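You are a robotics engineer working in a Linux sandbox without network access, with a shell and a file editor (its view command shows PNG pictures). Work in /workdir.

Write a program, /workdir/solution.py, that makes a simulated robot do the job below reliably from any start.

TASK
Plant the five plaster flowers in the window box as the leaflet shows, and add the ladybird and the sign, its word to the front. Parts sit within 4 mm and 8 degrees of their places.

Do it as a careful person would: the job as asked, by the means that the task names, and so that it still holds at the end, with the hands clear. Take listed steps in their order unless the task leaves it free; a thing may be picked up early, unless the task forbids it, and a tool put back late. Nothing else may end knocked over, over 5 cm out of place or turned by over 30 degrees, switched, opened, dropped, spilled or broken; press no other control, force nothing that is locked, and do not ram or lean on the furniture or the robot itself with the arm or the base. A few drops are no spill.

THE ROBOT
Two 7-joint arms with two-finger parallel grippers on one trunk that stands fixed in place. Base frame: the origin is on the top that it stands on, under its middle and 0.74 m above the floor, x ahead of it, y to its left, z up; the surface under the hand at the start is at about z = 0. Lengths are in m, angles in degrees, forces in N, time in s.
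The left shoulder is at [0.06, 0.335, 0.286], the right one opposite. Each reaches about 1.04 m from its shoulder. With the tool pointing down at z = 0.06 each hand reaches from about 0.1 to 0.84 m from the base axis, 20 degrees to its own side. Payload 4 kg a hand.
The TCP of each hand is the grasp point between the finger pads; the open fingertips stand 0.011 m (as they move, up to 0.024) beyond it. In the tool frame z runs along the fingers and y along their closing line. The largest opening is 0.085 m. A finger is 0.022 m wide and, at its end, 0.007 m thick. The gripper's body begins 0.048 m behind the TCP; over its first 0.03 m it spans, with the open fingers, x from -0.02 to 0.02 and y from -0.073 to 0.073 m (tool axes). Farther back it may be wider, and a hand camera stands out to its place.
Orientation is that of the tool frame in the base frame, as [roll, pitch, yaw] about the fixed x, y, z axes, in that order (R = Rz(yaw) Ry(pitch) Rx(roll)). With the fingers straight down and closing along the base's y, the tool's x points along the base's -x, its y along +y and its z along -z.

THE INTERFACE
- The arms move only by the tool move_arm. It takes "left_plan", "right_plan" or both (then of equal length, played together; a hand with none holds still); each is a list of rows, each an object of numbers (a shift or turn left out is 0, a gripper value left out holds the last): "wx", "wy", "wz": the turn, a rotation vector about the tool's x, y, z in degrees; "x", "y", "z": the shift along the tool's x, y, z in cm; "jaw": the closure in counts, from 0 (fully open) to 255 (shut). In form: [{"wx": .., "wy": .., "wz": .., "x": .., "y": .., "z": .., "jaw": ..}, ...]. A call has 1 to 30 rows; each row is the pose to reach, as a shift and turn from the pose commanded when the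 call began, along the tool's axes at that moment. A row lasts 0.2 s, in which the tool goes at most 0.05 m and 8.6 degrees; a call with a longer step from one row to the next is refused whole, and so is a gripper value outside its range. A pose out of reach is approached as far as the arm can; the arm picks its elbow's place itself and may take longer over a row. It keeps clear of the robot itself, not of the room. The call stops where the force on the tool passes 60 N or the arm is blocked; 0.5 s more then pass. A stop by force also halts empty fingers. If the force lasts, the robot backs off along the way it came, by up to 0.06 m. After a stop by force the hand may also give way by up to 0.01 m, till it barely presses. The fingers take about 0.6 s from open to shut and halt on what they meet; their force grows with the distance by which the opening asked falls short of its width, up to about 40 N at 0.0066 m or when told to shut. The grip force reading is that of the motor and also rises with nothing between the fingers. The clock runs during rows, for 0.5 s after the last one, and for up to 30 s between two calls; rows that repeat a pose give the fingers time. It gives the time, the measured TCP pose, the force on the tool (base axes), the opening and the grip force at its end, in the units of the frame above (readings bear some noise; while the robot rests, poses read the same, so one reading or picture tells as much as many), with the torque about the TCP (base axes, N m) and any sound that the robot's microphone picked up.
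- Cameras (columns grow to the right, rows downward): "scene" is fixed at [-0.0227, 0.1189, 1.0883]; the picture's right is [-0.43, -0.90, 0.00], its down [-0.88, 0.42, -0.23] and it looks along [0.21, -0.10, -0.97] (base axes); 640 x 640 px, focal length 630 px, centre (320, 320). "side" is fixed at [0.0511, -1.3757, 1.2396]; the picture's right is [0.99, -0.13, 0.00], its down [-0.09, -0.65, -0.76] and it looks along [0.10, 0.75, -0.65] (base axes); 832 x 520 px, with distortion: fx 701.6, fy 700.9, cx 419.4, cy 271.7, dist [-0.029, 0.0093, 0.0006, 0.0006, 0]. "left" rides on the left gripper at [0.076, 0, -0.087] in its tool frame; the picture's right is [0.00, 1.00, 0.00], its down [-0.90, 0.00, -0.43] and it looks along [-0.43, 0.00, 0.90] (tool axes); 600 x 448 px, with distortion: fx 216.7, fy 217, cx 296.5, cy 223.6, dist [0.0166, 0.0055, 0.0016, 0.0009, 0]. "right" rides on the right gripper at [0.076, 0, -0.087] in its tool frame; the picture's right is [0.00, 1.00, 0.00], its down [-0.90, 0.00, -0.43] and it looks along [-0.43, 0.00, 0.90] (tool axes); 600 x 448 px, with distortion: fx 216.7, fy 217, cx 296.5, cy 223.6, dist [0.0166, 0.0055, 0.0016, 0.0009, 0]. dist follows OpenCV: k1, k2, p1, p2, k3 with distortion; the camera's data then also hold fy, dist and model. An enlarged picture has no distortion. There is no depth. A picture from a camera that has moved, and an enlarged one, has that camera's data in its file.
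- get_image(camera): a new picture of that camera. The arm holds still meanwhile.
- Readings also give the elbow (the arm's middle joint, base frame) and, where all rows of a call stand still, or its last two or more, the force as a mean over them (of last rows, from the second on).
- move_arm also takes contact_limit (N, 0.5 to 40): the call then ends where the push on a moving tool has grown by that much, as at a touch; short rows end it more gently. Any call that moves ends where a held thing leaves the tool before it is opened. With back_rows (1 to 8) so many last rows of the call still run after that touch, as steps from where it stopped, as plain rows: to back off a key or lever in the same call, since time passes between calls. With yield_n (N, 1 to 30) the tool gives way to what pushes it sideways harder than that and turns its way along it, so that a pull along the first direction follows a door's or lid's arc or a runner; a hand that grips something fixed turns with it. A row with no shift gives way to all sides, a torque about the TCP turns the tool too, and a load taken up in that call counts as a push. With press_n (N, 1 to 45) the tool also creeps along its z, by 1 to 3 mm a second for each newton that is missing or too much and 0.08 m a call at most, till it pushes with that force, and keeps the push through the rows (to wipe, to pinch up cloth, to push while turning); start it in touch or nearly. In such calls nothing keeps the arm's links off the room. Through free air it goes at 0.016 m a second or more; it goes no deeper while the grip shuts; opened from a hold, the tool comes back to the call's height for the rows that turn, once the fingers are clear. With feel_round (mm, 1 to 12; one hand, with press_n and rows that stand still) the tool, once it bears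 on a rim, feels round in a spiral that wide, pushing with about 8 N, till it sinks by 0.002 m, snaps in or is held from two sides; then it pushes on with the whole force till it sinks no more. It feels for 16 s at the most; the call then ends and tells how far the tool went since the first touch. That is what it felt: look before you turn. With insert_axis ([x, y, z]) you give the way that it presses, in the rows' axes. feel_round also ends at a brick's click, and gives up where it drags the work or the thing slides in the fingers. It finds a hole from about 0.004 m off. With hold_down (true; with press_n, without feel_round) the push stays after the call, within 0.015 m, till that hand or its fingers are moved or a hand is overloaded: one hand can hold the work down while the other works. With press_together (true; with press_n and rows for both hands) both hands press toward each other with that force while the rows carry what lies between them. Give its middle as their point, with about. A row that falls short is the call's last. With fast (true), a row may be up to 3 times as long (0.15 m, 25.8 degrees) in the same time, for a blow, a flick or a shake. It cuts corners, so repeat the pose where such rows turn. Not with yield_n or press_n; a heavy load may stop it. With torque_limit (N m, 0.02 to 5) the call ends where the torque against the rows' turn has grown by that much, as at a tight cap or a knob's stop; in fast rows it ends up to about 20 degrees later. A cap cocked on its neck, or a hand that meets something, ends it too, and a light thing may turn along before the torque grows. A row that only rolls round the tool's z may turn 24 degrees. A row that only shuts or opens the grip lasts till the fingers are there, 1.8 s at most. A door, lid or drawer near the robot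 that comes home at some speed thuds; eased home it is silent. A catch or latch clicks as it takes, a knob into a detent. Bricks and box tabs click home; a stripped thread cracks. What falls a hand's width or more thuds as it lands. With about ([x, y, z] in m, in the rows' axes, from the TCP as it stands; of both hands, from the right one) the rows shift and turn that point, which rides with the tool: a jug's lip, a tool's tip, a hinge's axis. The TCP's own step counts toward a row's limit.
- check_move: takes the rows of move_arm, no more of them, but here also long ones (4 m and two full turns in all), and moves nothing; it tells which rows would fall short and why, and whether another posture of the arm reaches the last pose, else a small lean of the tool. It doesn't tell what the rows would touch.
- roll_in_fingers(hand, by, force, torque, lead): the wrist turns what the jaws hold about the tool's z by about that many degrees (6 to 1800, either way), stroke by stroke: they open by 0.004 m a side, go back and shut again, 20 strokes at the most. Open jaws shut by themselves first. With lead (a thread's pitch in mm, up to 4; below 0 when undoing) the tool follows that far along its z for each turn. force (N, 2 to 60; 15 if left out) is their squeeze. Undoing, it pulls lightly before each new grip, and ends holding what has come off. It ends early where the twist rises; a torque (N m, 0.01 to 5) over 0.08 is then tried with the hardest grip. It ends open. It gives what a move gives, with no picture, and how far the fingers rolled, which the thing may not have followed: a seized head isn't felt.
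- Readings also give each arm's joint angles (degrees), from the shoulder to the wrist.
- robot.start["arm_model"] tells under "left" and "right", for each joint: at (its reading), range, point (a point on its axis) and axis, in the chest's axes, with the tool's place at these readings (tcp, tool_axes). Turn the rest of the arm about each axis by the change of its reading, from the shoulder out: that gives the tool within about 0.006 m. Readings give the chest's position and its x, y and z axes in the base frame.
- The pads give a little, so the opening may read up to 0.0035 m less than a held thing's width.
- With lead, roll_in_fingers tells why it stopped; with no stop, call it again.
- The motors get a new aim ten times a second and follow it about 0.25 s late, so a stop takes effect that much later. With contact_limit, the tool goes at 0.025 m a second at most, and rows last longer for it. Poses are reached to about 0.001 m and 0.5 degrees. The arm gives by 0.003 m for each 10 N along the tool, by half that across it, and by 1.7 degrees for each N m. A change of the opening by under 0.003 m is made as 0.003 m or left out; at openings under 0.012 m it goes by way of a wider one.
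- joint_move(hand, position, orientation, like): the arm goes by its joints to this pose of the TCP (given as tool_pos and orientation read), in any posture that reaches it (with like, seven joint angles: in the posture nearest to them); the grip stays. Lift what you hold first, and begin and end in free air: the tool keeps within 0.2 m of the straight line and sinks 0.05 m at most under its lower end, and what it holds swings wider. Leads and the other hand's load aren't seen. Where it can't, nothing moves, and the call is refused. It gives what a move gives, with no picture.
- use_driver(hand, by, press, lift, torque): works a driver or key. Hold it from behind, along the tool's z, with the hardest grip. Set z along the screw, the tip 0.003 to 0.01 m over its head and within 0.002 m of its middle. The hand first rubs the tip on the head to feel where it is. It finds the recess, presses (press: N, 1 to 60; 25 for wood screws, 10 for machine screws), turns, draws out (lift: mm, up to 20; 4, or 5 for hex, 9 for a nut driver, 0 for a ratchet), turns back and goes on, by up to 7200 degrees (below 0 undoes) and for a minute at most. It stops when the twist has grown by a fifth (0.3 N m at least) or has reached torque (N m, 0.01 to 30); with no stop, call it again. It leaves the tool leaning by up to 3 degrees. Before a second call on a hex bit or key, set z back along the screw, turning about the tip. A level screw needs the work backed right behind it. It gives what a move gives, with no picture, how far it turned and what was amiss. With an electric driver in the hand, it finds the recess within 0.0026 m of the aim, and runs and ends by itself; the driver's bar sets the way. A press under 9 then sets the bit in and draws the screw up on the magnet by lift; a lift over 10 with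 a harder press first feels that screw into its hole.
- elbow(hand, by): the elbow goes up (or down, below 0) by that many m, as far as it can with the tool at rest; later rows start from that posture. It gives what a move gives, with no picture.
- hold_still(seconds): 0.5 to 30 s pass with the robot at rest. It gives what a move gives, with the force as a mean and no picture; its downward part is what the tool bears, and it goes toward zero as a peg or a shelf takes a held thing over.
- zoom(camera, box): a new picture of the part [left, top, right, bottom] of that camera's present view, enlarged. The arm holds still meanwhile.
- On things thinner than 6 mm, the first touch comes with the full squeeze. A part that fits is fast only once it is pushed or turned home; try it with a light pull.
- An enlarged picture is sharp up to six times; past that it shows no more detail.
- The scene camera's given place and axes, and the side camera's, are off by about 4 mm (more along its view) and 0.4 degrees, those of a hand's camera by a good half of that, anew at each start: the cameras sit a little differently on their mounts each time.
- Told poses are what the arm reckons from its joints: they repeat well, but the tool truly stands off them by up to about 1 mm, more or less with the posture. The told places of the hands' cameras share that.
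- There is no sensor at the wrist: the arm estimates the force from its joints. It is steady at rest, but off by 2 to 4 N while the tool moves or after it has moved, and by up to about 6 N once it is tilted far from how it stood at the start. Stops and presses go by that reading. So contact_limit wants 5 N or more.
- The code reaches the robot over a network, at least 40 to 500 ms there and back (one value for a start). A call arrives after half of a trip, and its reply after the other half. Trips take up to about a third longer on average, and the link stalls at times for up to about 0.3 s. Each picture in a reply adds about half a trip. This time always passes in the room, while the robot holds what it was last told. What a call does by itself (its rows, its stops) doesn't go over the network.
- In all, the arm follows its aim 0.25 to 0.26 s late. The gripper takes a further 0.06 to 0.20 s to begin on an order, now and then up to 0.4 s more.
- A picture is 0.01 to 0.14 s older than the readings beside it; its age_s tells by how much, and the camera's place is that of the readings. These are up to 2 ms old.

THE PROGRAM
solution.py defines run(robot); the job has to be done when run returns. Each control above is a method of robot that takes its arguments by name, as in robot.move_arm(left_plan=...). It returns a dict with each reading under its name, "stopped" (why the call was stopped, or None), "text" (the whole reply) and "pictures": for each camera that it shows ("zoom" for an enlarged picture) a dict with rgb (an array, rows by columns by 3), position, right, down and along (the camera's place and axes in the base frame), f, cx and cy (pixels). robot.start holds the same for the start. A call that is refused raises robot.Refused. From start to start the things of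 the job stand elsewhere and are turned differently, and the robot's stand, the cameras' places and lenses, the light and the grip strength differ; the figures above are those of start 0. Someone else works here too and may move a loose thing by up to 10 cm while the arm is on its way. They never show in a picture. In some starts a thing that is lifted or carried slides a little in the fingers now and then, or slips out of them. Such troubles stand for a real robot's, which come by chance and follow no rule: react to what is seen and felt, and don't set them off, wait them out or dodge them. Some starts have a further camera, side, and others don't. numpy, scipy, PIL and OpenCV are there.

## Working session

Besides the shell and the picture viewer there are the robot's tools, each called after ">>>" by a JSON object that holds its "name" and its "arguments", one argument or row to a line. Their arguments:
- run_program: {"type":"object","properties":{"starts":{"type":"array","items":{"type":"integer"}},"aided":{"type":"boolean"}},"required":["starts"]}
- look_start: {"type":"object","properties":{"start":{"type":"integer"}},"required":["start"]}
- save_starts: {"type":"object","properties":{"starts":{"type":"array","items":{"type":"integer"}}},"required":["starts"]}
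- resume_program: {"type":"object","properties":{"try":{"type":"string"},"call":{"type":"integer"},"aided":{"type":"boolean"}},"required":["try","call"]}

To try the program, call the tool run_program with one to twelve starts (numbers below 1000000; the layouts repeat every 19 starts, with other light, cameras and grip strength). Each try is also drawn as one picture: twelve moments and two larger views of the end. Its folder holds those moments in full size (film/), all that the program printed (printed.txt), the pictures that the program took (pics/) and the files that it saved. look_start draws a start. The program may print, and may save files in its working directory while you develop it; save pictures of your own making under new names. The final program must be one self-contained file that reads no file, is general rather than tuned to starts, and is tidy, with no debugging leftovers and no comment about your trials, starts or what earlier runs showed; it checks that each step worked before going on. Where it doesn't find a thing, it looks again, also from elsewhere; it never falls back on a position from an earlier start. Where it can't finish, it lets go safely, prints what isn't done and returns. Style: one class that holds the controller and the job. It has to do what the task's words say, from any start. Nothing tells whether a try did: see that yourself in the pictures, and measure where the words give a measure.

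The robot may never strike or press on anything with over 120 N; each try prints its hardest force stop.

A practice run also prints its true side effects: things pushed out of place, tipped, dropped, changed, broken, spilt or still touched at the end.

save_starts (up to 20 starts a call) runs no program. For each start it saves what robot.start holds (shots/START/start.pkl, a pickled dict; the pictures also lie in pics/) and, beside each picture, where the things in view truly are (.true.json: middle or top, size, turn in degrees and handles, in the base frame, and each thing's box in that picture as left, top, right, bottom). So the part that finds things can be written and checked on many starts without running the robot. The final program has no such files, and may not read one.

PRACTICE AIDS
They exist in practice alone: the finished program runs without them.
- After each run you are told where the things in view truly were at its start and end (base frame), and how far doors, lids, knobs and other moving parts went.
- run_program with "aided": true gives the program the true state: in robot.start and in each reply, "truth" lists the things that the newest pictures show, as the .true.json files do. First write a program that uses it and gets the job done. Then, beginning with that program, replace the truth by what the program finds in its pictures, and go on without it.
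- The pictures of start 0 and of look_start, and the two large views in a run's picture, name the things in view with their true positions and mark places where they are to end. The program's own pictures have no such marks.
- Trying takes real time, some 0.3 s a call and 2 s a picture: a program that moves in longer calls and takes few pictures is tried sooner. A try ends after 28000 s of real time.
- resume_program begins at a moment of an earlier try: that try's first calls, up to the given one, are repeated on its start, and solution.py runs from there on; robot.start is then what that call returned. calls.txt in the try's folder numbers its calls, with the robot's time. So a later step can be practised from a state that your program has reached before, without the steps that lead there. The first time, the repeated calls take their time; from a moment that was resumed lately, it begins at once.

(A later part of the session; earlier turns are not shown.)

```bash
cd /workdir && cat src/c_vision.py src/d_arm.py
```

```text
# ---------------------------------------------------------------- pictures

# Each material is a stretch in the plane (share of red, share of blue), from light to shade.
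COLOURS = {
    'table': (.305, .345, .270, .375), 'white': (.322, .342, .345, .315),
    'soil': (.362, .300, .390, .272), 'wood': (.395, .255, .440, .210),
    'clay': (.450, .240, .540, .165), 'red': (.550, .220, .730, .110),
    'yellow': (.430, .160, .520, .070), 'ring': (.335, .272, .340, .240),
    'green': (.268, .268, .280, .190), 'pink': (.385, .338, .430, .312),
    'purple': (.335, .410, .300, .480), 'blue': (.210, .460, .130, .550),
    'steel': (.318, .352, .290, .392)}
TABLE_TINT = np.exp([-0.27, 0.0, 0.01])


def colour_tables():
    """For each material, how surely each of 256 x 256 chromaticities belongs to it."""
    grid = (np.indices((256, 256)).reshape(2, -1).T + 0.5) / 256
    far = {}
    for name, ends in COLOURS.items():
        start, way = np.array(ends[:2]), np.subtract(ends[2:], ends[:2])
        far[name] = norm(grid - start - np.clip((grid - start) @ way / (way @ way), 0, 1)[:, None] * way, axis=1)
    return {name: np.float32(0.5 + 0.5 * np.tanh((np.min([far[o] for o in far if o != name], 0) - far[name]) / 0.016))
            for name in far}


MEMBERSHIP = colour_tables()


def white_balance(rgb):
    """Channel gains that give the table top its usual tint."""
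    hue, saturation, value = cv2.split(cv2.cvtColor(rgb, cv2.COLOR_RGB2HSV))
    table = (hue > 75) & (hue < 105) & (saturation > 30) & (value > 60)
    if table.mean() < 0.03:
        return np.ones(3)
    tint = np.median(rgb[table], axis=0)
    return TABLE_TINT * tint[1] / tint


def make_view(picture, gains, mount):
    """A picture as a pinhole view. mount is the camera's true frame in its told frame."""
    rgb = np.ascontiguousarray(picture['rgb'], np.uint8)
    focal, centre = picture['f'], np.array([picture['cx'], picture['cy']]) - 0.5
    if picture.get('dist') is not None:
        lens = np.array([[focal, 0, centre[0]], [0, picture.get('fy', focal), centre[1]], [0, 0, 1]])
        pinhole = np.array([[focal, 0, centre[0]], [0, focal, centre[1]], [0, 0, 1]])
        rgb = cv2.undistort(rgb, lens, np.array(picture['dist'], float), None, pinhole)
    told = np.eye(4)
    left, _, right = np.linalg.svd(np.array([picture['right'], picture['down'], picture['along']]).T)
    told[:3, :3], told[:3, 3] = left @ right, picture['position']
    light = cv2.GaussianBlur(np.float32(rgb * gains), (0, 0), 0.7) + 4
    share = np.uint16(255.99 * light / light.sum(2, keepdims=True))
    return SimpleNamespace(rgb=rgb, code=share[..., 0] * 256 + share[..., 2], focal=focal, centre=centre,
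                           size=np.array(rgb.shape[1::-1]), told=told, pose=told @ mount, sure={})


def likeness(view, colour):
    """How surely each pixel shows that material, from 0 to 1."""
    if colour not in view.sure:
        view.sure[colour] = MEMBERSHIP[colour][view.code]
        if colour in ('white', 'table'):
            view.sure[colour] *= np.clip((view.rgb[..., 1] - np.float32(40)) / 20, 0, 1)
    return view.sure[colour]


def pixels(view, local):
    """Where points given in the camera's own frame fall in the picture."""
    return local[..., :2] / np.maximum(local[..., 2:], 1e-3) * view.focal + view.centre


def project(view, points):
    return pixels(view, carry(inv(view.pose), points))


def sight(view, spots):
    """The directions, in the camera's frame, in which these pixels look."""
    flat = (np.asarray(spots, float) - view.centre) / view.focal
    return np.concatenate([flat, np.ones(flat.shape[:-1] + (1,))], -1)


def on_level(view, spots, height):
    ways = sight(view, spots) @ view.pose[:3, :3].T
    return view.pose[:3, 3] + ways * (height - view.pose[2, 3]) / ways[..., 2:]


def sample(image, spots, outside=0.0):
    spots = np.float32(spots)
    return cv2.remap(image, spots[..., 0], spots[..., 1], cv2.INTER_LINEAR, borderValue=outside)


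def draw(view, shape, local, colour, corner, size, scale):
    """The visible area of one material of a solid, in a window of the picture."""
    canvas = np.zeros((int(size[1] * scale), int(size[0] * scale)), np.uint8)
    from_above = inv(local)[2, 3] > shape.middle[2]
    for material, rings in shape.pieces if from_above else shape.pieces[::-1]:
        spots = np.int32(np.round(np.clip((pixels(view, carry(local, rings)) - corner) * scale, -2e4, 2e4) * 16))
        after, value = np.roll(spots, 1, axis=1), int(material == colour)
        for ring in spots:
            cv2.fillPoly(canvas, [ring], value, shift=4)
        for side in np.stack([spots[:-1], after[:-1], after[1:], spots[1:]], 2).reshape(-1, 4, 2):
            cv2.fillConvexPoly(canvas, side, value, shift=4)
    return canvas


def window(view, shape, local, margin):
    """The corner and size of the part of the picture that holds a solid."""
    spots = pixels(view, carry(local, shape.skin))
    low = np.clip(np.floor(spots.min(0) - margin), 0, view.size - 2).astype(int)
    return low, np.clip(np.ceil(spots.max(0) + margin), low + 2, view.size).astype(int) - low


def border(view, shape, local, colour):
    """Points on the predicted border of a material: pixels, outward normals, places on the solid."""
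    corner, size = window(view, shape, local, 4)
    scale = float(np.clip(500 / size.max(), 1, 5))
    canvas = draw(view, shape, local, colour, corner, size, scale)
    spots, normals = [np.zeros((0, 2))], [np.zeros((0, 2))]
    for line in cv2.findContours(canvas, cv2.RETR_LIST, cv2.CHAIN_APPROX_NONE)[0]:
        if len(line) > 20:
            line = line[:, 0].astype(float)
            way = gaussian_filter1d(line, 3, axis=0, order=1, mode='wrap')[::4]
            spots.append(gaussian_filter1d(line, 1.5, axis=0, mode='wrap')[::4] / scale + corner)
            normals.append(way[:, ::-1] * [-1, 1] / (norm(way, axis=1, keepdims=True) + 1e-9))
    spots, normals = np.vstack(spots), np.vstack(normals)
    inside = ((spots > 4) & (spots < view.size - 5)).all(1)
    spots, normals, skin = spots[inside], normals[inside], carry(local, shape.skin)
    depth = skin[cKDTree(pixels(view, skin)).query(spots)[1], 2]
    return spots, normals, carry(inv(local), sight(view, spots) * depth[:, None])


def find_edges(view, colour, spots, normals, reach):
    """How far along each normal the material really ends (pixels), and whether it ends there at all."""
    steps = np.arange(-2 * int(reach) - 10, 2 * int(reach) + 11) / 2
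    lines = spots[:, None] + normals[:, None] * steps[:, None]
    sure = sample(likeness(view, colour), lines)
    slope = norm(gaussian_filter1d(sample(np.float32(view.rgb), lines), 1.5, axis=1, order=1), axis=2)[:, 5:-5]
    drop, steps = np.clip(sure[:, :-10] - sure[:, 10:], 0, 1), steps[5:-5]
    best = (slope * drop * np.exp(-(steps / (reach + 2)) ** 2)).argmax(1)
    weight = (slope * drop) ** 2 * (abs(steps - steps[best, None]) <= 2) + 1e-12
    rows = np.arange(len(spots))
    return weight @ steps / weight.sum(1), (drop[rows, best] > 0.3) & (slope[rows, best] > 1)


def refine(sights, places, spread, reach):
    """Fit numbers to the edges in pictures.

    sights lists (view, solid, material); places(numbers) gives each solid's frame in its camera;
    spread tells how far each number may lie from zero, reach how far off the edges may be at first.
    Returns the numbers and, for each sight, the share of its border that was confirmed.
    """
    spread = np.array(spread, float)
    scaled, noise = np.zeros(len(spread)), 0.25 * MM
    for reach in np.geomspace(reach, 0.7 * MM, 5):
        marks = []
        for (view, shape, colour), local in zip(sights, places(scaled * spread)):
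            spots, normals, anchors = border(view, shape, local, colour)
            grain = carry(local, anchors)[:, 2] / view.focal
            shift, found = np.zeros(0), np.zeros(0, bool)
            if len(spots):
                shift, found = find_edges(view, colour, spots, normals, max(reach / np.median(grain), 1))
            marks.append((view, anchors[found], normals[found], (spots + normals * shift[:, None])[found],
                          grain[found], len(spots)))

        def misses(values):
            return [((pixels(view, carry(local, anchors)) - edges) * normals).sum(1) * grain
                    for (view, anchors, normals, edges, grain, _), local in zip(marks, places(values * spread))]

        for _ in range(3):
            miss = np.concatenate(misses(scaled))
            slopes = np.array([np.concatenate(misses(scaled + step)) - miss for step in np.eye(len(spread)) * 1e-3]) / 1e-3
            weight = 1 / (1 + (miss / max(reach / 3, noise)) ** 2) ** 2 / noise ** 2
            weight *= min(1, 30 * len(sights) / max(len(miss), 1))
            scaled -= np.linalg.solve((slopes * weight) @ slopes.T + np.eye(len(spread)), (slopes * weight) @ miss + scaled)
    confirmed = [np.sum(abs(miss) < np.maximum(0.6 * MM, mark[4])) / max(mark[5], 1)
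                 for miss, mark in zip(misses(scaled), marks)]
    return scaled * spread, confirmed


def fit(view, shape, colours, pose, spread, reach, about=None):
    """A solid's pose from its edges, and the confirmed share of them. spread is in the axes of about."""
    about = pose if about is None else about
    seen, rest = inv(view.pose) @ about, inv(about) @ pose
    change, shares = refine([(view, shape, colour) for colour in colours],
                            lambda values: [seen @ nudge(values) @ rest] * len(colours), spread, reach)
    return about @ nudge(change) @ rest, max(shares)


def in_sight(view, shape, pose):
    """The share of a solid that lies within the picture."""
    spots = project(view, carry(pose, shape.skin))
    return ((spots > 2) & (spots < view.size - 3)).all(1).mean()


def overlap(view, shape, colours, pose, reach):
    """Slide a solid's outline over a picture by up to reach: how well it covers its colours at best, and its pose there."""
    local, middle = inv(view.pose) @ pose, carry(pose, shape.middle)
    distance = carry(local, shape.middle)[2]
    if distance < 0.03 or in_sight(view, shape, pose) < 0.3:
        return 0.0, pose
    size = window(view, shape, local, 2)[1]
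    scale = min(2, 90 / size.max())
    halo, slack = int(0.2 * size.min() * scale) + 2, int(reach * view.focal / distance * scale)
    corner, size = window(view, shape, local, 2)
    corner, size, score = corner - halo / scale, size + 2 * halo / scale, 0
    for colour in colours:
        outline = draw(view, shape, local, colour, corner, size, scale)
        around = cv2.dilate(outline, cv2.getStructuringElement(cv2.MORPH_ELLIPSE, (2 * halo + 1,) * 2)) - outline
        area = cv2.warpAffine(likeness(view, colour), np.c_[np.eye(2) * scale, slack - corner * scale],
                              (outline.shape[1] + 2 * slack, outline.shape[0] + 2 * slack))
        inside, outside = (cv2.matchTemplate(area, np.float32(mask), cv2.TM_CCORR) for mask in (outline, around))
        score = score + inside / (outline.sum() + outside + 1) / len(colours)
    _, best, _, spot = cv2.minMaxLoc(score)
    there = on_level(view, project(view, middle) + (np.array(spot) - slack) / scale, middle[2])
    return best, frame(*(there - middle)) @ pose


def recognise(view, shape, colours, pose, turns, reach):
    """Find a standing thing near a pose, turned by about one of turns: its pose, its overlap and the confirmed share of its edges."""
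    def best_first(tries):
        return [pose for _, pose in sorted(tries, key=lambda found: -found[0])]

    span = np.ptp(shape.skin, axis=0).max()
    start = pose @ frame(*shape.middle * [1, 1, 0])
    tries = best_first(overlap(view, shape, colours, start @ frame(yaw=turn) @ inv(start) @ pose, reach) for turn in turns)
    results = []
    for pose in tries[:4]:
        pose = overlap(view, shape, colours, pose, span / 8)[1]
        pose, share = fit(view, shape, colours, pose, [.005, .005, 0, 0, 0, .15], 2 * MM + span / 50)
        results.append((pose, overlap(view, shape, colours, pose, 0)[0], share))
    return max(results, key=lambda result: result[1] + result[2] / 2)


def patches(view, colour, height, least, most):
    """Patches of a colour whose area at that height lies within bounds: the middle of each, and how much table surrounds it."""
    count, labels, boxes, middles = cv2.connectedComponentsWithStats(np.uint8(likeness(view, colour) > 0.5))
    found = []
    for k in np.flatnonzero(boxes[1:, 4] > 20) + 1:
        middle, right, below = on_level(view, middles[k] + [[0, 0], [1, 0], [0, 1]], height)
        area = boxes[k, 4] * norm(np.cross(right - middle, below - middle))
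        if least < area < most and carry(inv(view.pose), middle)[2] > 0 and norm(middle[:2] - [0.25, 0]) < 0.75:
            inner = cv2.dilate(np.uint8(labels == k), np.ones((7, 7)))
            found.append((middle, likeness(view, 'table')[cv2.dilate(inner, np.ones((7, 7))) > inner].mean()))
    return found


def lettering(view, pose):
    """The share of letters on that face of the sign which is turned to the camera, and whether it is taken for the front."""
    front = carry(inv(pose), view.pose[:3, 3])[1] < 0
    x, z = np.meshgrid(np.arange(-22, 22, 0.3), np.arange(20, 34, 0.3))
    face = sample(np.float32(view.rgb[..., 1]), project(view, carry(pose, MM * np.stack([x, 0 * x + (-5 if front else 5), z], -1))))
    face = cv2.GaussianBlur(face, (0, 0), 1)
    return (face < 0.88 * cv2.morphologyEx(face, cv2.MORPH_CLOSE, np.ones((1, 13)))).mean(), front


def faces_away(view, pose):
    """Whether the sign's word is on the other face than this pose has it."""
    letters, front = lettering(view, pose)
    return (letters > 0.04) != front


GRID = np.stack(np.meshgrid(np.arange(-0.12, 0.84, 0.008), np.arange(-0.72, 0.76, 0.008),
                            np.arange(0, 0.27, 0.015), indexing='ij'), -1)


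def seen_through(views):
    """Which points of GRID are known to be empty, because a camera sees the table through them."""
    empty = np.zeros(GRID.shape[:3], bool)
    for view in views:
        table = cv2.medianBlur(np.float32(likeness(view, 'table') > 0.7), 5)
        spots = np.clip(project(view, GRID), -9, 9999).reshape(len(GRID), -1, 2)
        empty |= sample(table, spots).reshape(empty.shape) > 0.9
    return empty


def table_ends(views):
    """The x and the y at which the table top ends, at the walls behind and on the left."""
    top = cv2.morphologyEx(np.uint8(seen_through(views)[..., 0]), cv2.MORPH_OPEN, np.ones((5, 5)))
    return GRID[top.sum(1) > 25][-1, 0, 0, 0], GRID[0, top.sum(0) > 25][-1, 0, 1]


def other_things(views, known):
    """Points on whatever else may stand on the table. It is taken to be low in front and to lean back, like the leaflet."""
    filled = ~seen_through(views)
    ground = filled[..., 0] & (cKDTree(known[:, :2]).query(GRID[:, :, 0, :2])[0] > 0.016)
    ground = cv2.morphologyEx(np.uint8(ground), cv2.MORPH_OPEN, np.ones((3, 3))) > 0
    x = GRID[:, :, 0, 0]
    behind = x - np.maximum.accumulate(np.where(ground, x[0], x))
    filled &= ground[..., None] & (GRID[..., 2] < 0.05 + 2.5 * behind[..., None])
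    return GRID[filled & ~binary_erosion(filled, border_value=1)]


# ---------------------------------------------------------------- the arms

def other(hand):
    return HANDS[hand == 'left']


def arm_model(start, hand):
    model = SimpleNamespace(**{name: np.array(values, float) for name, values in start['arm_model'][hand].items()})
    model.axis /= norm(model.axis, axis=1, keepdims=True)
    model.chest, model.tool = frame(*start['chest position']), frame(*model.tcp)
    model.tool[:3, :3] = Rotation.from_matrix(model.tool_axes.T).as_matrix()
    return model


def chain(model, angles):
    """For rows of joint angles: the frames of the tool, and the points and axes of the joints."""
    pose, points, axes = np.tile(model.chest, (len(angles), 1, 1)), [], []
    for point, axis, turn in zip(model.point, model.axis, (angles - model.at).T):
        points.append(pose[:, :3, :3] @ point + pose[:, :3, 3])
        axes.append(pose[:, :3, :3] @ axis)
        step = np.tile(np.eye(4), (len(angles), 1, 1))
        step[:, :3, :3] = Rotation.from_rotvec(turn[:, None] * axis, degrees=True).as_matrix()
        step[:, :3, 3] = point - step[:, :3, :3] @ point
        pose = pose @ step
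    return pose @ model.tool, np.stack(points, 1), np.stack(axes, 1)


def follow(model, angles, goals, swivel=True):
    """Joint angles that bring the tool to the goals by the shortest way, and what each posture costs (inf if it won't do)."""
    angles, going = np.array(angles, float), np.arange(len(goals))
    for _ in range(25):
        tools, points, axes = chain(model, angles[going])
        miss = np.c_[goals[going, :3, 3] - tools[:, :3, 3],
                     Rotation.from_matrix(goals[going, :3, :3] @ tools[:, :3, :3].transpose(0, 2, 1)).as_rotvec()]
        slopes = np.concatenate([np.cross(axes, tools[:, None, :3, 3] - points), axes], 2)
        slopes[:, 2] *= swivel
        step = (slopes @ np.linalg.solve(slopes.transpose(0, 2, 1) @ slopes + 1e-4 * np.eye(6), miss[..., None]))[..., 0]
        angles[going] += step / np.maximum(1, abs(step).max(1, keepdims=True) / 0.25) / DEG
        going = going[norm(miss, axis=1) > 0.001]
        if not len(going):
            break
    margin = np.minimum(angles - model.range[:, 0] - [0, 0, 130, 15, 50, 0, 0], model.range[:, 1] - angles - [0, 0, 130, 0, 50, 0, 0])
    cost = np.where(margin.min(1) < 2.5, np.inf, (np.clip(1 - margin / 14, 0, 1) ** 2).sum(1) * 2)
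    cost[going] = np.inf
    return angles, cost


def upright_posture(model, goals):
    """Joint angles with the elbow straight up for each goal, and their costs."""
    wrist = goals[:, :3, 3] - 0.31 * goals[:, :3, 2] - model.point[0]
    bearing, yaw = np.arctan2(wrist[:, 1], wrist[:, 0]) / DEG, np.arctan2(goals[:, 1, 0], goals[:, 0, 0]) / DEG
    angles = np.tile([0.0, 25, 0, 100, 0, 55, 0], (len(goals), 1))
    angles[:, [0, 6]] = np.sign(model.axis[0, 2]) * np.c_[bearing, wrap(yaw - bearing)]
    return follow(model, wrap(follow(model, angles, goals, False)[0]), goals, False)


def balls(start, end, radius, count=8):
    """A rod as a row of balls (x, y, z, radius)."""
    return np.c_[np.linspace(start, end, count), np.full(count, radius)]


def arm_balls(model, angles):
    """Upper arm, forearm and hand, with some room to spare."""
    tools, points, _ = chain(model, np.array([angles], float))
    shoulder, elbow, wrist = points[0, [1, 3, 5]]
    return np.vstack([balls(shoulder, elbow, 0.07), balls(elbow, wrist, 0.065),
                      balls(wrist, carry(tools[0], [0, 0, -0.04]), 0.065), balls(*carry(tools[0], [[0, 0, -0.08], [0.05, 0, -0.11]]), 0.085, 2)])


def fingertip(width):
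    """How far the fingertips stand beyond the TCP at an opening."""
    return np.sqrt(0.05715 ** 2 - (width / 2 - 0.0049) ** 2) - 0.0325


def hand_boxes(width, load=None):
    """The half of the hand on its +y side as boxes (middle, half size): the finger first, the load last."""
    side, tip = width / 2 / MM, fingertip(width) / MM
    bounds = MM * np.array([
        [-11, side, tip - 38, 11, side + 12, tip], [-14, side, tip - 46, 14, side + 24, tip - 28],
        [-20, side, tip - 62, 20, side + 34, tip - 42], [-20, 14, -95, 20, 70, tip - 58], [-20, 0, -100, 20, 40, -47],
        [-55, 0, -122, 20, 18, -78], [20, 0, -116, 97, 20, -78], [-38, 0, -140, 38, 38, -95],
        [35, 0, -170, 78, 45, -135], [-47, 0, -360, 47, 47, -140]])
    if load is not None:
        bounds = np.vstack([bounds, np.r_[load.min(0) * [1, 0, 1], load[:, 0].max(), abs(load[:, 1]).max(), load[:, 2].max()]])
    return np.c_[bounds[:, 3:] + bounds[:, :3], bounds[:, 3:] - bounds[:, :3]] / 2


HAND = hand_boxes(0.085)


def farthest(tool, boxes, way):
    """How far the hand stands out in a direction of the base frame."""
    local = way @ tool[:3, :3]
    local[1] = abs(local[1])
    return way @ tool[:3, 3] + (boxes[:, :3] @ local + boxes[:, 3:] @ abs(local)).max()


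def clearance(tool, boxes, things):
    """The least distance from the hand to things given as balls, 20 mm at the most."""
    local = (things[:, :3] - tool[:3, 3]) @ tool[:3, :3]
    local[:, 1] = abs(local[:, 1])
    close = (np.maximum(local - (boxes[:, :3] + boxes[:, 3:]).max(0), (boxes[:, :3] - boxes[:, 3:]).min(0) - local).max(1)
             < things[:, 3] + 0.02)
    beyond = abs(local[close, None] - boxes[:, :3]) - boxes[:, 3:]
    return (norm(np.maximum(beyond, 0), axis=2) + np.minimum(beyond.max(2), 0) - things[close, 3:]).min(initial=0.02)


def at_cruise(tool, boxes):
    """The tool, raised so that hand and load pass over the flowers."""
    return raised(tool, max(0, CRUISE + farthest(tool, boxes, -UP)))


def make_grip(kind, pose, width, cost=0.0):
    """A way to hold a part: pose is the tool's frame in the part's."""
    return SimpleNamespace(pose=pose, width=width, cost=cost,
                           boxes=hand_boxes(width + SPARE, carry(inv(pose), kind.shape.skin)))


def grips(kind):
    """All grips in which the pads meet a part at opposite places, with the tool leaning by up to 45 degrees."""
    band = kind.shape.skin[kind.shape.skin[:, 2] > kind.pivot - kind.reach]
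    found = []
    for turn in np.arange(0, 360 / kind.fold, 18 if kind is STAR else 15):
        x, y, _ = carry(frame(yaw=-turn), band).T
        x, y = x[abs(x) < 0.0115], y[abs(x) < 0.0115]
        width, (first, second) = np.ptp(y), (x[y > y.max() - 0.5 * MM], x[y < y.min() + 0.5 * MM])
        skew = max(first.min(), second.min()) - min(first.max(), second.max())
        if skew > 0.03 * width or kind is SIGN and turn % 180 != 90:
            continue
        wobble = max(0, 1 - max(np.ptp(first), np.ptp(second)) / 0.012) * (width / 0.04) ** 2
        for lean in (0, -15, 15, -30, 30, -45, 45):
            reach = min(kind.reach, (kind.pivot - 2.5 * MM - 0.011 * abs(np.sin(lean * DEG))) / np.cos(lean * DEG))
            pose = (frame(z=kind.pivot, yaw=turn) @ frame(y=(y.max() + y.min()) / 2, roll=180)
                    @ frame(pitch=lean) @ frame(z=reach - fingertip(width)))
            found.append(make_grip(kind, pose, width, (lean / 30) ** 2 + abs(lean) / 60 + wobble + 0.3 * (skew > 0)))
    return found


def make_route(hand, grip, place, depth, host):
    """The tool's way to a part at a place: from high down to near, along the fingers to entry, and straight down to low."""
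    way = place[:3, 2] if place[2, 2] > 0.99 else UP
    low = place @ grip.pose
    entry = frame(*way * (depth + ENTRY)) @ low
    near = entry @ frame(z=-0.06)
    return SimpleNamespace(hand=hand, grip=grip, place=place, depth=depth, host=host, way=way, low=low, entry=entry, near=near,
                           high=at_cruise(near, grip.boxes), postures=[], cost=0.0, crowding=None)


def early_release(route):
    """How far short of its end a route has to stop, so that the stem between the fingers keeps off the palm."""
    if route.host:
        stem = np.pad(carry(route.host.pose, route.host.kind.shape.skin), ((0, 0), (0, 1)))
        for height in np.arange(0, route.depth, 0.002):
            if clearance(raised(route.low, height), route.grip.boxes[3:len(HAND)], stem) > 0.003:
                return height
    return 0.0


def turns(kind):
    """The turns at which to try a part's outline."""
    return [0] if kind.fold == 24 else [-6, 0, 6] if kind is SIGN else np.arange(0, 360 / kind.fold, 10)


def alike(kind, pose):
    """All poses in which a part looks as it does in this one."""
    return [pose @ frame(yaw=turn) for turn in np.arange(kind.fold) * 360 / kind.fold]
```

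```bash
cd /workdir && cat src/e_job.py
```

```text
# ---------------------------------------------------------------- the controller and the job

class WindowBox:
    """Drives both arms through the leaflet. A step that fails raises RuntimeError and is tried again."""

    def __init__(self, robot):
        self.robot = robot
        self.note(robot.start)
        pictures = robot.start['pictures']
        self.gains = {camera: white_balance(picture['rgb']) for camera, picture in pictures.items()}
        self.mounts = {camera: np.eye(4) for camera in pictures}
        self.views = {camera: make_view(picture, self.gains[camera], np.eye(4)) for camera, picture in pictures.items()}
        self.fixed = [camera for camera in pictures if camera not in HANDS]
        self.lenses = {hand: inv(self.tools[hand]) @ self.views[hand].told for hand in HANDS}
        self.models = {hand: arm_model(robot.start, hand) for hand in HANDS}
        self.walls = table_ends(self.views.values())
        self.steps = leaflet()
        self.planter = SimpleNamespace(name='planter', shape=PLANTER, colour='soil', pose=np.eye(4))
        self.rack = SimpleNamespace(name='rack', shape=RACK, colour='wood', pose=np.eye(4))
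        self.parts = [SimpleNamespace(kind=kind, pose=bay, on=self.rack, bay=bay, detour=6) for kind, bay in BAYS]
        self.parts += [SimpleNamespace(kind=kind, pose=None, on=None, bay=None, detour=6)
                       for kind in [LADYBIRD, YELLOW, BUD, ROSE, STAR, PINK] + 5 * [LEAF]]
        self.others = np.zeros((0, 3))
        self.hand, self.held, self.grip = 'right', None, None
        self.parked = dict.fromkeys(HANDS, False)

    # ------------------------------------------------------------ moving

    def note(self, reply):
        self.state = reply
        self.tools = {hand: frame(*reply[hand + '_tool_pos'], *reply[hand + '_orientation'][::-1]) for hand in HANDS}

    def angles(self, hand):
        return np.array(self.state[hand + '_joint angles'], float)

    def boxes(self, hand):
        return self.grip.boxes if self.held and hand == self.hand else hand_boxes(self.state[hand + '_width'])

    def play(self, hand, poses, **options):
        """Run the tool through poses, one a row. Returns why it was stopped, if it was."""
        self.parked[hand] = False
        for first in range(0, len(poses), 20):
            part = list(poses[first:first + 20])
            changes = [gap(self.tools[hand], pose) for pose in part + part[-1:]]
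            rows = [dict(zip(('x', 'y', 'z', 'wx', 'wy', 'wz'), map(float, np.r_[100 * change[:3], change[3:] / DEG])))
                    for change in changes]
            self.note(self.robot.move_arm(**{hand + '_plan': rows}, **options))
            self.check_load()
            if self.state['stopped']:
                return self.state['stopped']
        return None

    def move(self, hand, *goals, step=0.03, **options):
        """Go through goals in straight lines, and make sure that the tool got there."""
        corners = [self.tools[hand], *goals]
        stopped = self.play(hand, [pose for start, end in zip(corners, goals) for pose in line(start, end, step)], **options)
        if stopped or not close(self.tools[hand], goals[-1], 0.004, 2):
            raise RuntimeError(f'the {hand} hand did not get there ({stopped})')

    def jaws(self, hand, width):
        counts = int(np.clip(round((0.0852 - width) / 0.000334), 0, 255))
        self.note(self.robot.move_arm(**{hand + '_plan': [{'jaw': counts}]}))

    def check_load(self):
        if self.held and self.state[self.hand + '_width'] < self.grip.width - 0.005:
            self.held.pose, self.held = None, None
            raise RuntimeError('it has left the fingers')

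    def travel(self, hand, goal, posture):
        """Rise, and swing to a pose by the joints, as high as it takes to pass everything."""
        boxes, model, around = self.boxes(hand), self.models[hand], self.surroundings(hand, arm=self.angles(other(hand)))
        ways = []
        for lift in (0, 0.04, 0.08, 0.12, 0.16):
            ends = np.array([raised(at_cruise(self.tools[hand], boxes), lift), raised(goal, lift)])
            angles, costs = follow(model, [self.angles(hand), posture], ends)
            path = np.linspace(*angles, 3 + int(np.ptp(angles, axis=0).max() / 6))[1:-1]
            tight = [self.tightness(hand, pose, boxes, around, each) for pose, each in zip(chain(model, path)[0], path)]
            ways.append((min(max(tight), 50) + 100 * np.isinf(costs[1]) + 5 * lift, ends, angles[1]))
            if ways[-1][0] < 1:
                break
        _, (start, end), posture = min(ways, key=lambda way: way[0])
        if not close(self.tools[hand], start, 0.005, 1):
            self.move(hand, start)
        self.parked[hand] = False
        self.note(self.robot.joint_move(
            hand=hand, position=end[:3, 3].tolist(), like=posture.tolist(),
            orientation=Rotation.from_matrix(end[:3, :3]).as_euler('xyz', degrees=True).tolist()))
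        self.check_load()
        if self.state['stopped']:
            raise RuntimeError(f'the {hand} arm was stopped ({self.state["stopped"]})')
        if end[2, 3] > goal[2, 3] + 0.005:
            self.move(hand, goal)

    def parking(self, hand):
        """The pose and the posture in which an arm waits, drawn in and off to its side."""
        side = -0.2 if hand == 'right' else min(0.2, self.walls[1] - 0.47)
        pose = frame(*self.models[hand].point[0, :2] + [np.sqrt(0.28 ** 2 - side ** 2), side], 0.36, roll=180)
        return pose, upright_posture(self.models[hand], pose[None])[0][0]

    def park(self, hand):
        if not self.parked[hand]:
            self.travel(hand, *self.parking(hand))
            self.parked[hand] = True

    def visit(self, hand, x, y, yaw):
        """Hold a hand over a spot, to look from there. Tells whether it could."""
        boxes, model = self.boxes(hand), self.models[hand]
        pose = at_cruise(frame(x, y, 0.24, yaw, roll=180), boxes)
        (posture,), (cost,) = upright_posture(model, pose[None])
        if cost + self.tightness(hand, pose, boxes, self.surroundings(hand), posture) > 6:
            return False
        self.park(other(hand))
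        self.travel(hand, pose, posture)
        return True

    def approach(self, route):
        """Go to where a route's end is looked at from."""
        self.park(other(route.hand))
        if not close(self.tools[route.hand], route.near, 0.02, 15):
            self.travel(route.hand, route.high, route.postures[0])
        self.move(route.hand, route.near, step=0.02)

    def withdraw(self, route):
        self.move(route.hand, raised(self.tools[route.hand], max(0, route.entry[2, 3] - self.tools[route.hand][2, 3])), step=0.012)
        self.move(route.hand, route.near)

    # ------------------------------------------------------------ planning

    def surroundings(self, hand, without=(), arm=None):
        """What a hand has to keep clear of, as balls: known things, tall things, and whatever else is there."""
        skins = [carry(thing.pose, thing.shape.skin) for thing in (self.planter, self.rack)] + [POST.skin]
        skins += [carry(part.pose, part.kind.shape.skin) for part in self.parts
                  if part.pose is not None and not any(part is spared for spared in (self.held, *without))]
        base = self.models[hand].point[0] * [1, 1, 0]
        tall = np.vstack([balls([0, 0, 0.1], [-0.15, 0, 0.7], 0.03, 30),
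                          balls(base * [1, -1, 1], base * [1, -1, 1] + 0.3 * UP, 0.06, 12),
                          arm_balls(self.models[other(hand)], self.parking(other(hand))[1] if arm is None else arm)])
        known = np.vstack([np.pad(np.vstack(skins), ((0, 0), (0, 1))), tall, balls(base, base + 0.3 * UP, 0.055, 15)])
        return SimpleNamespace(known=known, tall=tall, others=np.pad(self.others, ((0, 0), (0, 1))))

    def tightness(self, hand, tool, boxes, around, posture):
        """What it costs that hand and arm come near things: 0 with room to spare, inf where they would touch."""
        arm = arm_balls(self.models[hand], posture)[:16]
        least = min(clearance(tool, boxes, around.known), 0.01 - farthest(tool, boxes[1:len(HAND)], -UP),
                    (cdist(arm[:, :3], around.tall[:, :3]) - arm[:, 3:] - around.tall[:, 3]).min(),
                    *[wall - 0.005 - max(farthest(tool, boxes, way), (arm[:, :3] @ way + arm[:, 3]).max())
                      for wall, way in zip(self.walls, np.eye(3))])
        cost = sum(4 * (1 - room / 0.02) ** 2 for room in (least, clearance(tool, boxes, around.others)))
        return cost if least > 0.002 else np.inf

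    def routes(self, hand, choices, places, depth, part=None, host=None):
        """The ways in which a hand can reach a part at one of the places, with one of the grips in choices."""
        found = [make_route(hand, grip, place, depth, host) for grip in choices for place in places]
        around = self.surroundings(hand, (part, host))
        for stop in ('high', 'near', 'low'):
            if not found:
                break
            goals = np.array([getattr(route, stop) for route in found])
            if stop == 'high':
                postures, costs = upright_posture(self.models[hand], goals)
                costs += abs(postures - self.angles(hand)).max(1) / 900
            else:
                postures, costs = follow(self.models[hand], [route.postures[-1] for route in found], goals)
            for route, posture, cost in zip(found, postures, costs):
                route.postures.append(posture)
                route.cost, route.around = route.cost + cost, around
            found = [route for route in found if route.cost < np.inf]
        return found

    def crowding(self, route):
        """What the tightest spot of a route costs."""
        if route.crowding is None:
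            (high, near, low), loaded = route.postures, route.grip.boxes
            bare, end = loaded[:len(HAND)], raised(route.low, early_release(route))
            route.crowding = 30 * (end[2, 3] - route.low[2, 3])
            worst = 0
            for tool, boxes, posture in [(end, bare, low), (route.entry, bare, low), (halfway(end, route.entry), bare, low),
                                         (route.near, loaded, near), (halfway(route.entry, route.near), loaded, near),
                                         (halfway(route.near, route.high), loaded, near), (route.high, loaded, high)]:
                if worst < np.inf:
                    worst = max(worst, self.tightness(route.hand, tool, boxes, route.around, posture))
            route.crowding += worst
        return route.crowding

    def cheapest(self, plans):
        """The least cost among plans, each an extra cost and some routes, and the first route of that plan."""
        least, best = np.inf, None
        for cost, routes in sorted(((extra + sum(route.cost for route in routes), routes) for extra, routes in plans),
                                   key=lambda plan: plan[0]):
            if cost >= least:
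                break
            for route in routes:
                cost += self.crowding(route) if cost < least else 0
            if cost < least:
                least, best = cost, routes[0]
        return least, best

    def goal(self, step):
        """Where a step's part belongs now."""
        return step.host.part.pose @ inv(step.host.place) @ step.place if step.host else self.planter.pose @ step.place

    def choose(self, step):
        """The part for a step and the route to pick it up by, such that it can be planted, or else put aside first."""
        choices, plans = grips(step.kind), []
        parts = [part for part in self.parts if part.kind is step.kind and part.pose is not None
                 and not any(part is done.part for done in self.steps)]
        for hand in HANDS:
            ends = self.routes(hand, choices, alike(step.kind, self.goal(step)), step.depth, *parts[:1] if len(parts) == 1 else [None],
                               host=step.host and step.host.part)
            for part in parts:
                depth = step.depth if part.on is self.planter else 0.03 if part.on else 0.005
                for pick in self.routes(hand, choices, alike(step.kind, part.pose), depth, part,
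                                        step.host.part if step.host and part.on is self.planter else None):
                    pick.part, extra = part, pick.grip.cost + 0.3 * (hand != self.hand)
                    plans += [(extra, [pick, end]) for end in ends if end.grip is pick.grip] + [(extra + part.detour, [pick])]
        route = self.cheapest(plans)[1]
        if route is None:
            raise RuntimeError('it is out of reach' if parts else 'it is nowhere to be seen')
        return route

    # ------------------------------------------------------------ looking

    def look(self, camera, points=None):
        """A new picture, enlarged round these points if there are any."""
        if points is None:
            picture = self.robot.get_image(camera=camera)['pictures'][camera]
        else:
            wide = self.views[camera]
            told = self.tools[camera] @ self.lenses[camera] if camera in HANDS else wide.told
            spots = pixels(wide, carry(inv(told @ self.mounts[camera]), points))
            half = np.clip(np.ptp(spots, axis=0) / 2 + 4, wide.size / 14, wide.size / 2 - 1)
            middle = np.clip((spots.min(0) + spots.max(0)) / 2, half, wide.size - half)
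            picture = self.robot.zoom(camera=camera, box=[int(edge) for edge in np.r_[middle - half, middle + half]])['pictures']['zoom']
        view = make_view(picture, self.gains[camera], self.mounts[camera])
        if points is None:
            self.views[camera] = view
        if camera in HANDS:
            self.tools[camera] = view.told @ inv(self.lenses[camera])
        return view

    def tour(self):
        """Bring the cameras to ever new places, and name the one that is ready each time."""
        if not self.parked[self.hand]:
            yield from [self.hand, *self.fixed]
        for hand in (self.hand, other(self.hand)):
            self.park(hand)
        yield from self.fixed
        for hand, x, y, yaws in LOOKOUTS:
            for yaw in yaws:
                if self.visit(hand, x, y, yaw):
                    yield hand

    def riders(self, thing):
        return [part for part in self.parts if part.on is thing]

    def shift(self, thing, pose):
        """Take the planter or the rack to be at a new pose, with all that is on it."""
        change, thing.pose = pose @ inv(thing.pose), pose
        for part in self.riders(thing):
            part.pose = change @ part.pose

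    def assembly(self, thing):
        """The planter or the rack with all that is on it, and the colours to know it by."""
        pieces = [piece for part in sorted(self.riders(thing), key=lambda part: part.pose[2, 3] * (part.kind.fold < 24))
                  for piece in moved(part.kind.shown, inv(thing.pose) @ part.pose)]
< truncated lines 266-295 >
...    return True

    def calibrate(self, hand):
        """Fit a hand camera's mount and the planter's pose to pictures of the rings from all round. Returns the pictures."""
        for _ in range(3):
            base, start = self.models[hand].point[0], self.planter.pose
            way = carry(start, [0, 0.022, 0])[:2] - base[:2]
            x, y = base[:2] + way * np.clip(norm(way), 0.28, 0.6) / norm(way)
            yaws = np.arctan2(way[1], way[0]) / DEG + np.array([-135, -45, 45, 135])
            yaws = yaws[::-1] if self.angles(hand)[6] * self.models[hand].axis[0, 2] > 0 else yaws
            views = [self.look(hand) for yaw in yaws if self.visit(hand, x, y, yaw)]
            if len(views) > 2:
                start = max((recognise(view, PLANTER, ['soil', 'ring'], start, [0], 0.02) for view in views), key=lambda found: found[2])[0]
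                change, shares = refine(
                    [(view, PLANTER, 'ring') for view in views],
                    lambda values: [inv(view.told @ nudge(values[:6])) @ start @ nudge(values[6:]) for view in views],
                    [0.003] * 3 + [0.005] * 3 + [0.005, 0.005, 0, 0.001, 0.001, 0.02], 6 * MM)
                if sorted(shares)[-3] > 0.35:
                    self.mounts[hand] = nudge(change[:6])
                    self.shift(self.planter, start @ nudge(change[6:] * [1, 1, 0, 0, 0, 1]))
                    for view in views:
                        view.pose = view.told @ self.mounts[hand]
                    return views
            self.find(self.planter)
        raise RuntimeError(f'the {hand} camera does not make out the planter')

    def missing(self):
        return [part for part in self.parts if part.pose is None]

    def scan(self, camera):
        """Take a closer look at every patch of a missing part's colour that isn't a known thing."""
        view = self.look(camera)
        for colour in sorted({part.kind.colour for part in self.missing()}):
            for middle, table in sorted(patches(view, colour, 0.012, 2e-4, 25e-4), key=lambda patch: -patch[1]):
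                kinds = {part.kind.name: part for part in self.missing() if part.kind.colour == colour}
                if not kinds or table < 0.2 or any(
                        cdist([project(view, middle)], project(view, carry(part.pose, part.kind.shape.skin))).min()
                        < 0.018 * view.focal / norm(middle - view.pose[:3, 3])
                        for part in self.parts if part.pose is not None and part.kind.colour == colour):
                    continue
                closer = self.look(camera, middle + 0.045 * CORNERS * [1, 1, 0.3])
                for part in kinds.values():
                    pose, cover, share = recognise(closer, part.kind.shape, [colour], frame(*middle[:2]), turns(part.kind), 0.015)
                    if cover > 0.72 and share > 0.65:
                        part.pose = pose
                        self.others = self.others[norm(self.others[:, :2] - pose[:2, 3], axis=1) > 0.045]
                        break

    def search(self):
        """Look for the missing parts, from ever more places, till all are found."""
        for camera in self.tour():
            self.scan(camera)
            if not self.missing():
                return

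    def survey(self):
        """Calibrate the cameras, find all the things of the job, and map what else stands about."""
        for thing in (self.planter, self.rack):
            if not self.spot(thing, self.views.values()):
                self.find(thing)
        views = self.calibrate('left') + self.calibrate('right')
        self.park('right')
        for camera in self.fixed:
            view = self.look(camera)
            seen, _, share = recognise(view, PLANTER, ['soil', 'ring'], self.planter.pose, [0], 0.02)
            if share > 0.5:
                self.mounts[camera] = inv(view.told) @ self.planter.pose @ inv(seen) @ view.told
                view.pose = view.told @ self.mounts[camera]
            views.insert(0, view)
        self.spot(self.rack, views)
        self.map_others(views)
        self.search()
        self.map_others(views + [self.views[hand] for hand in HANDS])

    def map_others(self, views):
        known = [carry(part.pose, part.kind.shape.skin) for part in self.parts if part.pose is not None]
        known += [carry(thing.pose, thing.shape.skin * [share, share, 1])
                  for thing in (self.planter, self.rack) for share in np.linspace(0, 1, 9)]
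        known += [POST.skin * share for share in (0.4, 1, 1.4)]
        known += [carry(frame(*model.point[0]), POST.pieces[0][1][0] * share) for model in self.models.values() for share in (0.2, 0.7, 1.2)]
        self.others = other_things(views, np.vstack(known))

    def measure(self, part, hand):
        """Measure a part from close by, and tell whether it is there."""
        kind, before = part.kind, part.pose
        view = self.look(hand, carry(before, kind.shape.middle + (np.ptp(kind.shape.skin, axis=0) / 2 + [0.02, 0.02, 0]) * CORNERS))
        pose, cover, share = recognise(view, kind.shown, [kind.colour], before, turns(kind), 0.008 if part.on else 0.02)
        if kind.fold == 24:
            pose, share = fit(view, kind.shown, ['green'], pose, [0.001, 0.001, 0, 0.015, 0.015, 0], 2 * MM)
        if share < (0.4 if kind is SIGN else 0.55):
            return False
        if kind is SIGN and part.on is self.rack and faces_away(view, pose):
            part.pose = pose @ frame(yaw=180)
        else:
            part.pose = nearest(alike(kind, pose), before)
        return True

    def measure_load(self, view):
        """Measure how the held part sits in the fingers."""
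        kind, tool = self.held.kind, self.tools[self.hand]
        pose = tool @ inv(self.grip.pose)
        pads = tool @ frame(z=carry(inv(self.grip.pose), [0, 0, kind.pivot])[2])
        sure = [0.001, 0.0005, 0.001, 0.01, 0.02, 0.03]
        best, share = fit(view, kind.shape, [kind.colour], pose, sure, 2.5 * MM, pads)
        if share < 0.6 or not close(pose, best, 0.002, 3):
            swings = np.arange(-8, 9) * (2.5 if kind.fold == 24 else 5)
            tries = [overlap(view, kind.shape, [kind.colour], pads @ frame(pitch=swing) @ inv(pads) @ pose, 0.012) for swing in swings]
            for _, start in sorted(tries, key=lambda found: -found[0])[:3] + [(0, best)]:
                found = fit(view, kind.shape, [kind.colour], start, [0.006, 0.002, 0.006, 0.03, 0.1, 0.1], 3 * MM, pads)
                best, share = max((best, share), found, key=lambda found: found[1])
        if share < 0.35:
            raise RuntimeError('it cannot be made out in the fingers')
        self.grip = make_grip(kind, inv(best) @ tool, self.grip.width)

    def measure_place(self, view, step):
        """Where a step's part has to go, from a picture of that place; None if the place isn't there."""
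        if step.host:
            host = step.host.part
            leaves = [done.part for done in self.steps if done.host is step.host and done.part]
            shape = solid(*host.kind.shown.pieces, *[piece for leaf in leaves for piece in moved(LEAF.shape, inv(host.pose) @ leaf.pose)])
            pose = overlap(view, shape, ['green'], host.pose, 0.006)[1]
            pose, share = fit(view, shape, ['green'], pose, [0.002, 0.002, 0, 0.012, 0.012, 0.04 * len(leaves)], 3 * MM)
            if share < 0.5:
                return None
            for part in leaves + [host]:
                part.pose = pose @ inv(host.pose) @ part.pose
            host.pose = pose @ frame(yaw=heading(self.planter.pose) - heading(pose))
            return self.goal(step)
        shape, colours = self.assembly(self.planter)[0], ['soil', 'ring']
        pose = overlap(view, shape, colours, self.planter.pose, 0.008)[1]
        pose, share = fit(view, shape, colours, pose, [0.003, 0.003, 0.0007, 0.002, 0.002, 0.02], 4 * MM, pose @ step.place)
        if share < 0.4:
            return None
        self.shift(self.planter, frame(*pose[:2, 3], 0, heading(pose)))
        if step.kind is LADYBIRD:
            peg, share = fit(view, PEG, ['white'], pose @ step.place, [0.002, 0.002, 0, 0, 0, 0], 3 * MM)
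            return peg if share > 0.4 else None
        return pose @ step.place

    # ------------------------------------------------------------ the job

    def fetch(self, step):
        """Pick up a part for a step."""
        route = self.choose(step)
        part, hand, before = route.part, route.hand, route.part.pose
        self.approach(route)
        self.hand = hand
        if not self.measure(part, hand):
            if part.on:
                self.find(part.on)
            if not part.on or close(before, part.pose, 0.004, 3):
                part.pose, part.on = None, None
                self.search()
            raise RuntimeError('it is not where it was')
        if not close(before, part.pose, 0.008, 10):
            raise RuntimeError('it lies otherwise than was thought')
        route = make_route(hand, route.grip, part.pose @ inv(before) @ route.place, route.depth, route.host)
        self.jaws(hand, route.grip.width + SPARE)
        stopped = self.play(hand, line(self.tools[hand], route.entry, 0.03) + line(route.entry, route.low, 0.004), contact_limit=10)
        if not stopped:
            self.jaws(hand, route.grip.width - 0.008)
        width = self.state[hand + '_width']
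        if stopped or not -0.0045 < width - route.grip.width < 0.004:
            self.jaws(hand, route.grip.width + SPARE)
            self.withdraw(route)
            raise RuntimeError('the fingers did not get hold of it')
        self.held, self.grip, part.on = part, make_grip(part.kind, inv(route.place) @ self.tools[hand], width), None
        self.withdraw(route)

    def lower(self, route):
        """Feel the held part down a route, and tell whether it got to the end."""
        hand, early = route.hand, early_release(route)
        if self.play(hand, line(self.tools[hand], route.entry, 0.03), contact_limit=8):
            return False
        length = route.depth + ENTRY
        heights = np.r_[length - np.arange(1, 5) * 0.002, np.linspace(length - 0.008, early + 0.003, 4)[1:], early + 0.001, early]
        heights = np.r_[np.unique(heights[heights >= early])[::-1], [] if early else [-0.002, -0.004, -0.006]]
        touched = self.play(hand, [frame(*route.way * height) @ route.low for height in heights], contact_limit=8)
        short = (self.tools[hand][:3, 3] - route.low[:3, 3]) @ route.way - early
        return abs(short) < 0.003 and bool(touched or early)

    def let_go(self, route, on):
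        part, self.held = self.held, None
        part.pose, part.on = route.place, on
        self.jaws(route.hand, self.grip.width + SPARE)
        self.withdraw(route)

    def plant(self, step):
        """Put the held part in its place, and check it there."""
        part, hand, host = self.held, self.hand, step.host and step.host.part
        ends = self.routes(hand, [self.grip], alike(part.kind, self.goal(step)), step.depth, host=host)
        cost, route = self.cheapest((0, [end]) for end in ends)
        if cost > part.detour + 1:
            return self.put_aside()
        self.approach(route)
        load = carry(self.tools[hand] @ inv(self.grip.pose), part.kind.shape.skin)
        view = self.look(hand, np.vstack([load + corner for corner in 0.008 * CORNERS]
                                         + [carry(self.goal(step), [0.04, 0.04, step.depth] * CORNERS.clip([-1, -1, 0]))]))
        self.measure_load(view)
        goal = self.measure_place(view, step)
        if goal is None:
            self.find(self.planter)
            raise RuntimeError('its place is not where it was')
        planned, route = route, make_route(hand, self.grip, nearest(alike(part.kind, goal), route.place), step.depth, host)
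        if not close(planned.low, route.low, 0.012, 8):
            raise RuntimeError('it has to come in otherwise than was thought')
        if not (self.lower(route) and self.planter_stands(hand)):
            self.withdraw(route)
            raise RuntimeError('it did not go in')
        self.let_go(route, self.planter)
        part.pose = goal
        if not self.measure(part, hand):
            part.pose, part.on = None, None
            self.search()
            raise RuntimeError('it did not stay in its place')
        if not close(goal, part.pose, 0.003, 5):
            raise RuntimeError('it does not sit right')
        step.part = part

    def put_aside(self):
        """Set the held part down: in its bay of the rack, or on a free spot that both hands reach well."""
        part, hand = self.held, self.hand
        part.detour *= 5
        if part.bay is not None:
            places, depth = alike(part.kind, self.rack.pose @ part.bay), 0.027 if part.kind.fold == 24 else 0.012
        else:
            spots = GRID[::3, ::3, 0].reshape(-1, 3)
            spots = spots[(norm(spots[:, :2] - [0.3, 0], axis=1) < 0.3) & (spots[:, 0] > 0.12)]
            around = self.surroundings(hand)
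            room = cKDTree(np.vstack([around.known, around.others])[:, :2]).query(spots[:, :2])[0]
            for thing in (self.planter, self.rack):
                room[(abs(carry(inv(thing.pose), spots)) < thing.shape.skin.max(0)).all(1)] = 0
            liking = np.minimum(room, 0.085) - 0.1 * norm(spots[:, :2] - [0.3, 0], axis=1)
            places, depth = [frame(*spot, yaw) for spot in spots[np.argsort(-liking)[:8]] for yaw in range(0, 360, 30)], 0.005
        route = self.cheapest((0, [end]) for end in self.routes(hand, [self.grip], places, depth))[1]
        if route is None:
            raise RuntimeError('there is nowhere to put it down')
        self.approach(route)
        self.lower(route)
        self.let_go(route, None if part.bay is None else self.rack)

    def carry_out(self, step):
        for _ in range(12):
            try:
                if not self.held:
                    if any(part.kind is step.kind for part in self.missing()):
                        self.search()
                    self.fetch(step)
                self.plant(step)
            except (RuntimeError, self.robot.Refused) as trouble:
                print(f'{step.kind.name}: {trouble}')
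            if step.part:
                return
        if self.held:
            self.put_aside()

    def run(self):
        try:
            self.survey()
            for step in self.steps:
                if not step.host or step.host.part:
                    self.carry_out(step)
            for hand in (self.hand, other(self.hand)):
                self.park(hand)
        except (RuntimeError, self.robot.Refused) as trouble:
            print(f'Stopped: {trouble}')
        undone = [step.kind.name for step in self.steps if not step.part]
        print('Not in place: ' + ', '.join(undone) if undone else 'The window box is planted.')


def run(robot):
    WindowBox(robot).run()
```

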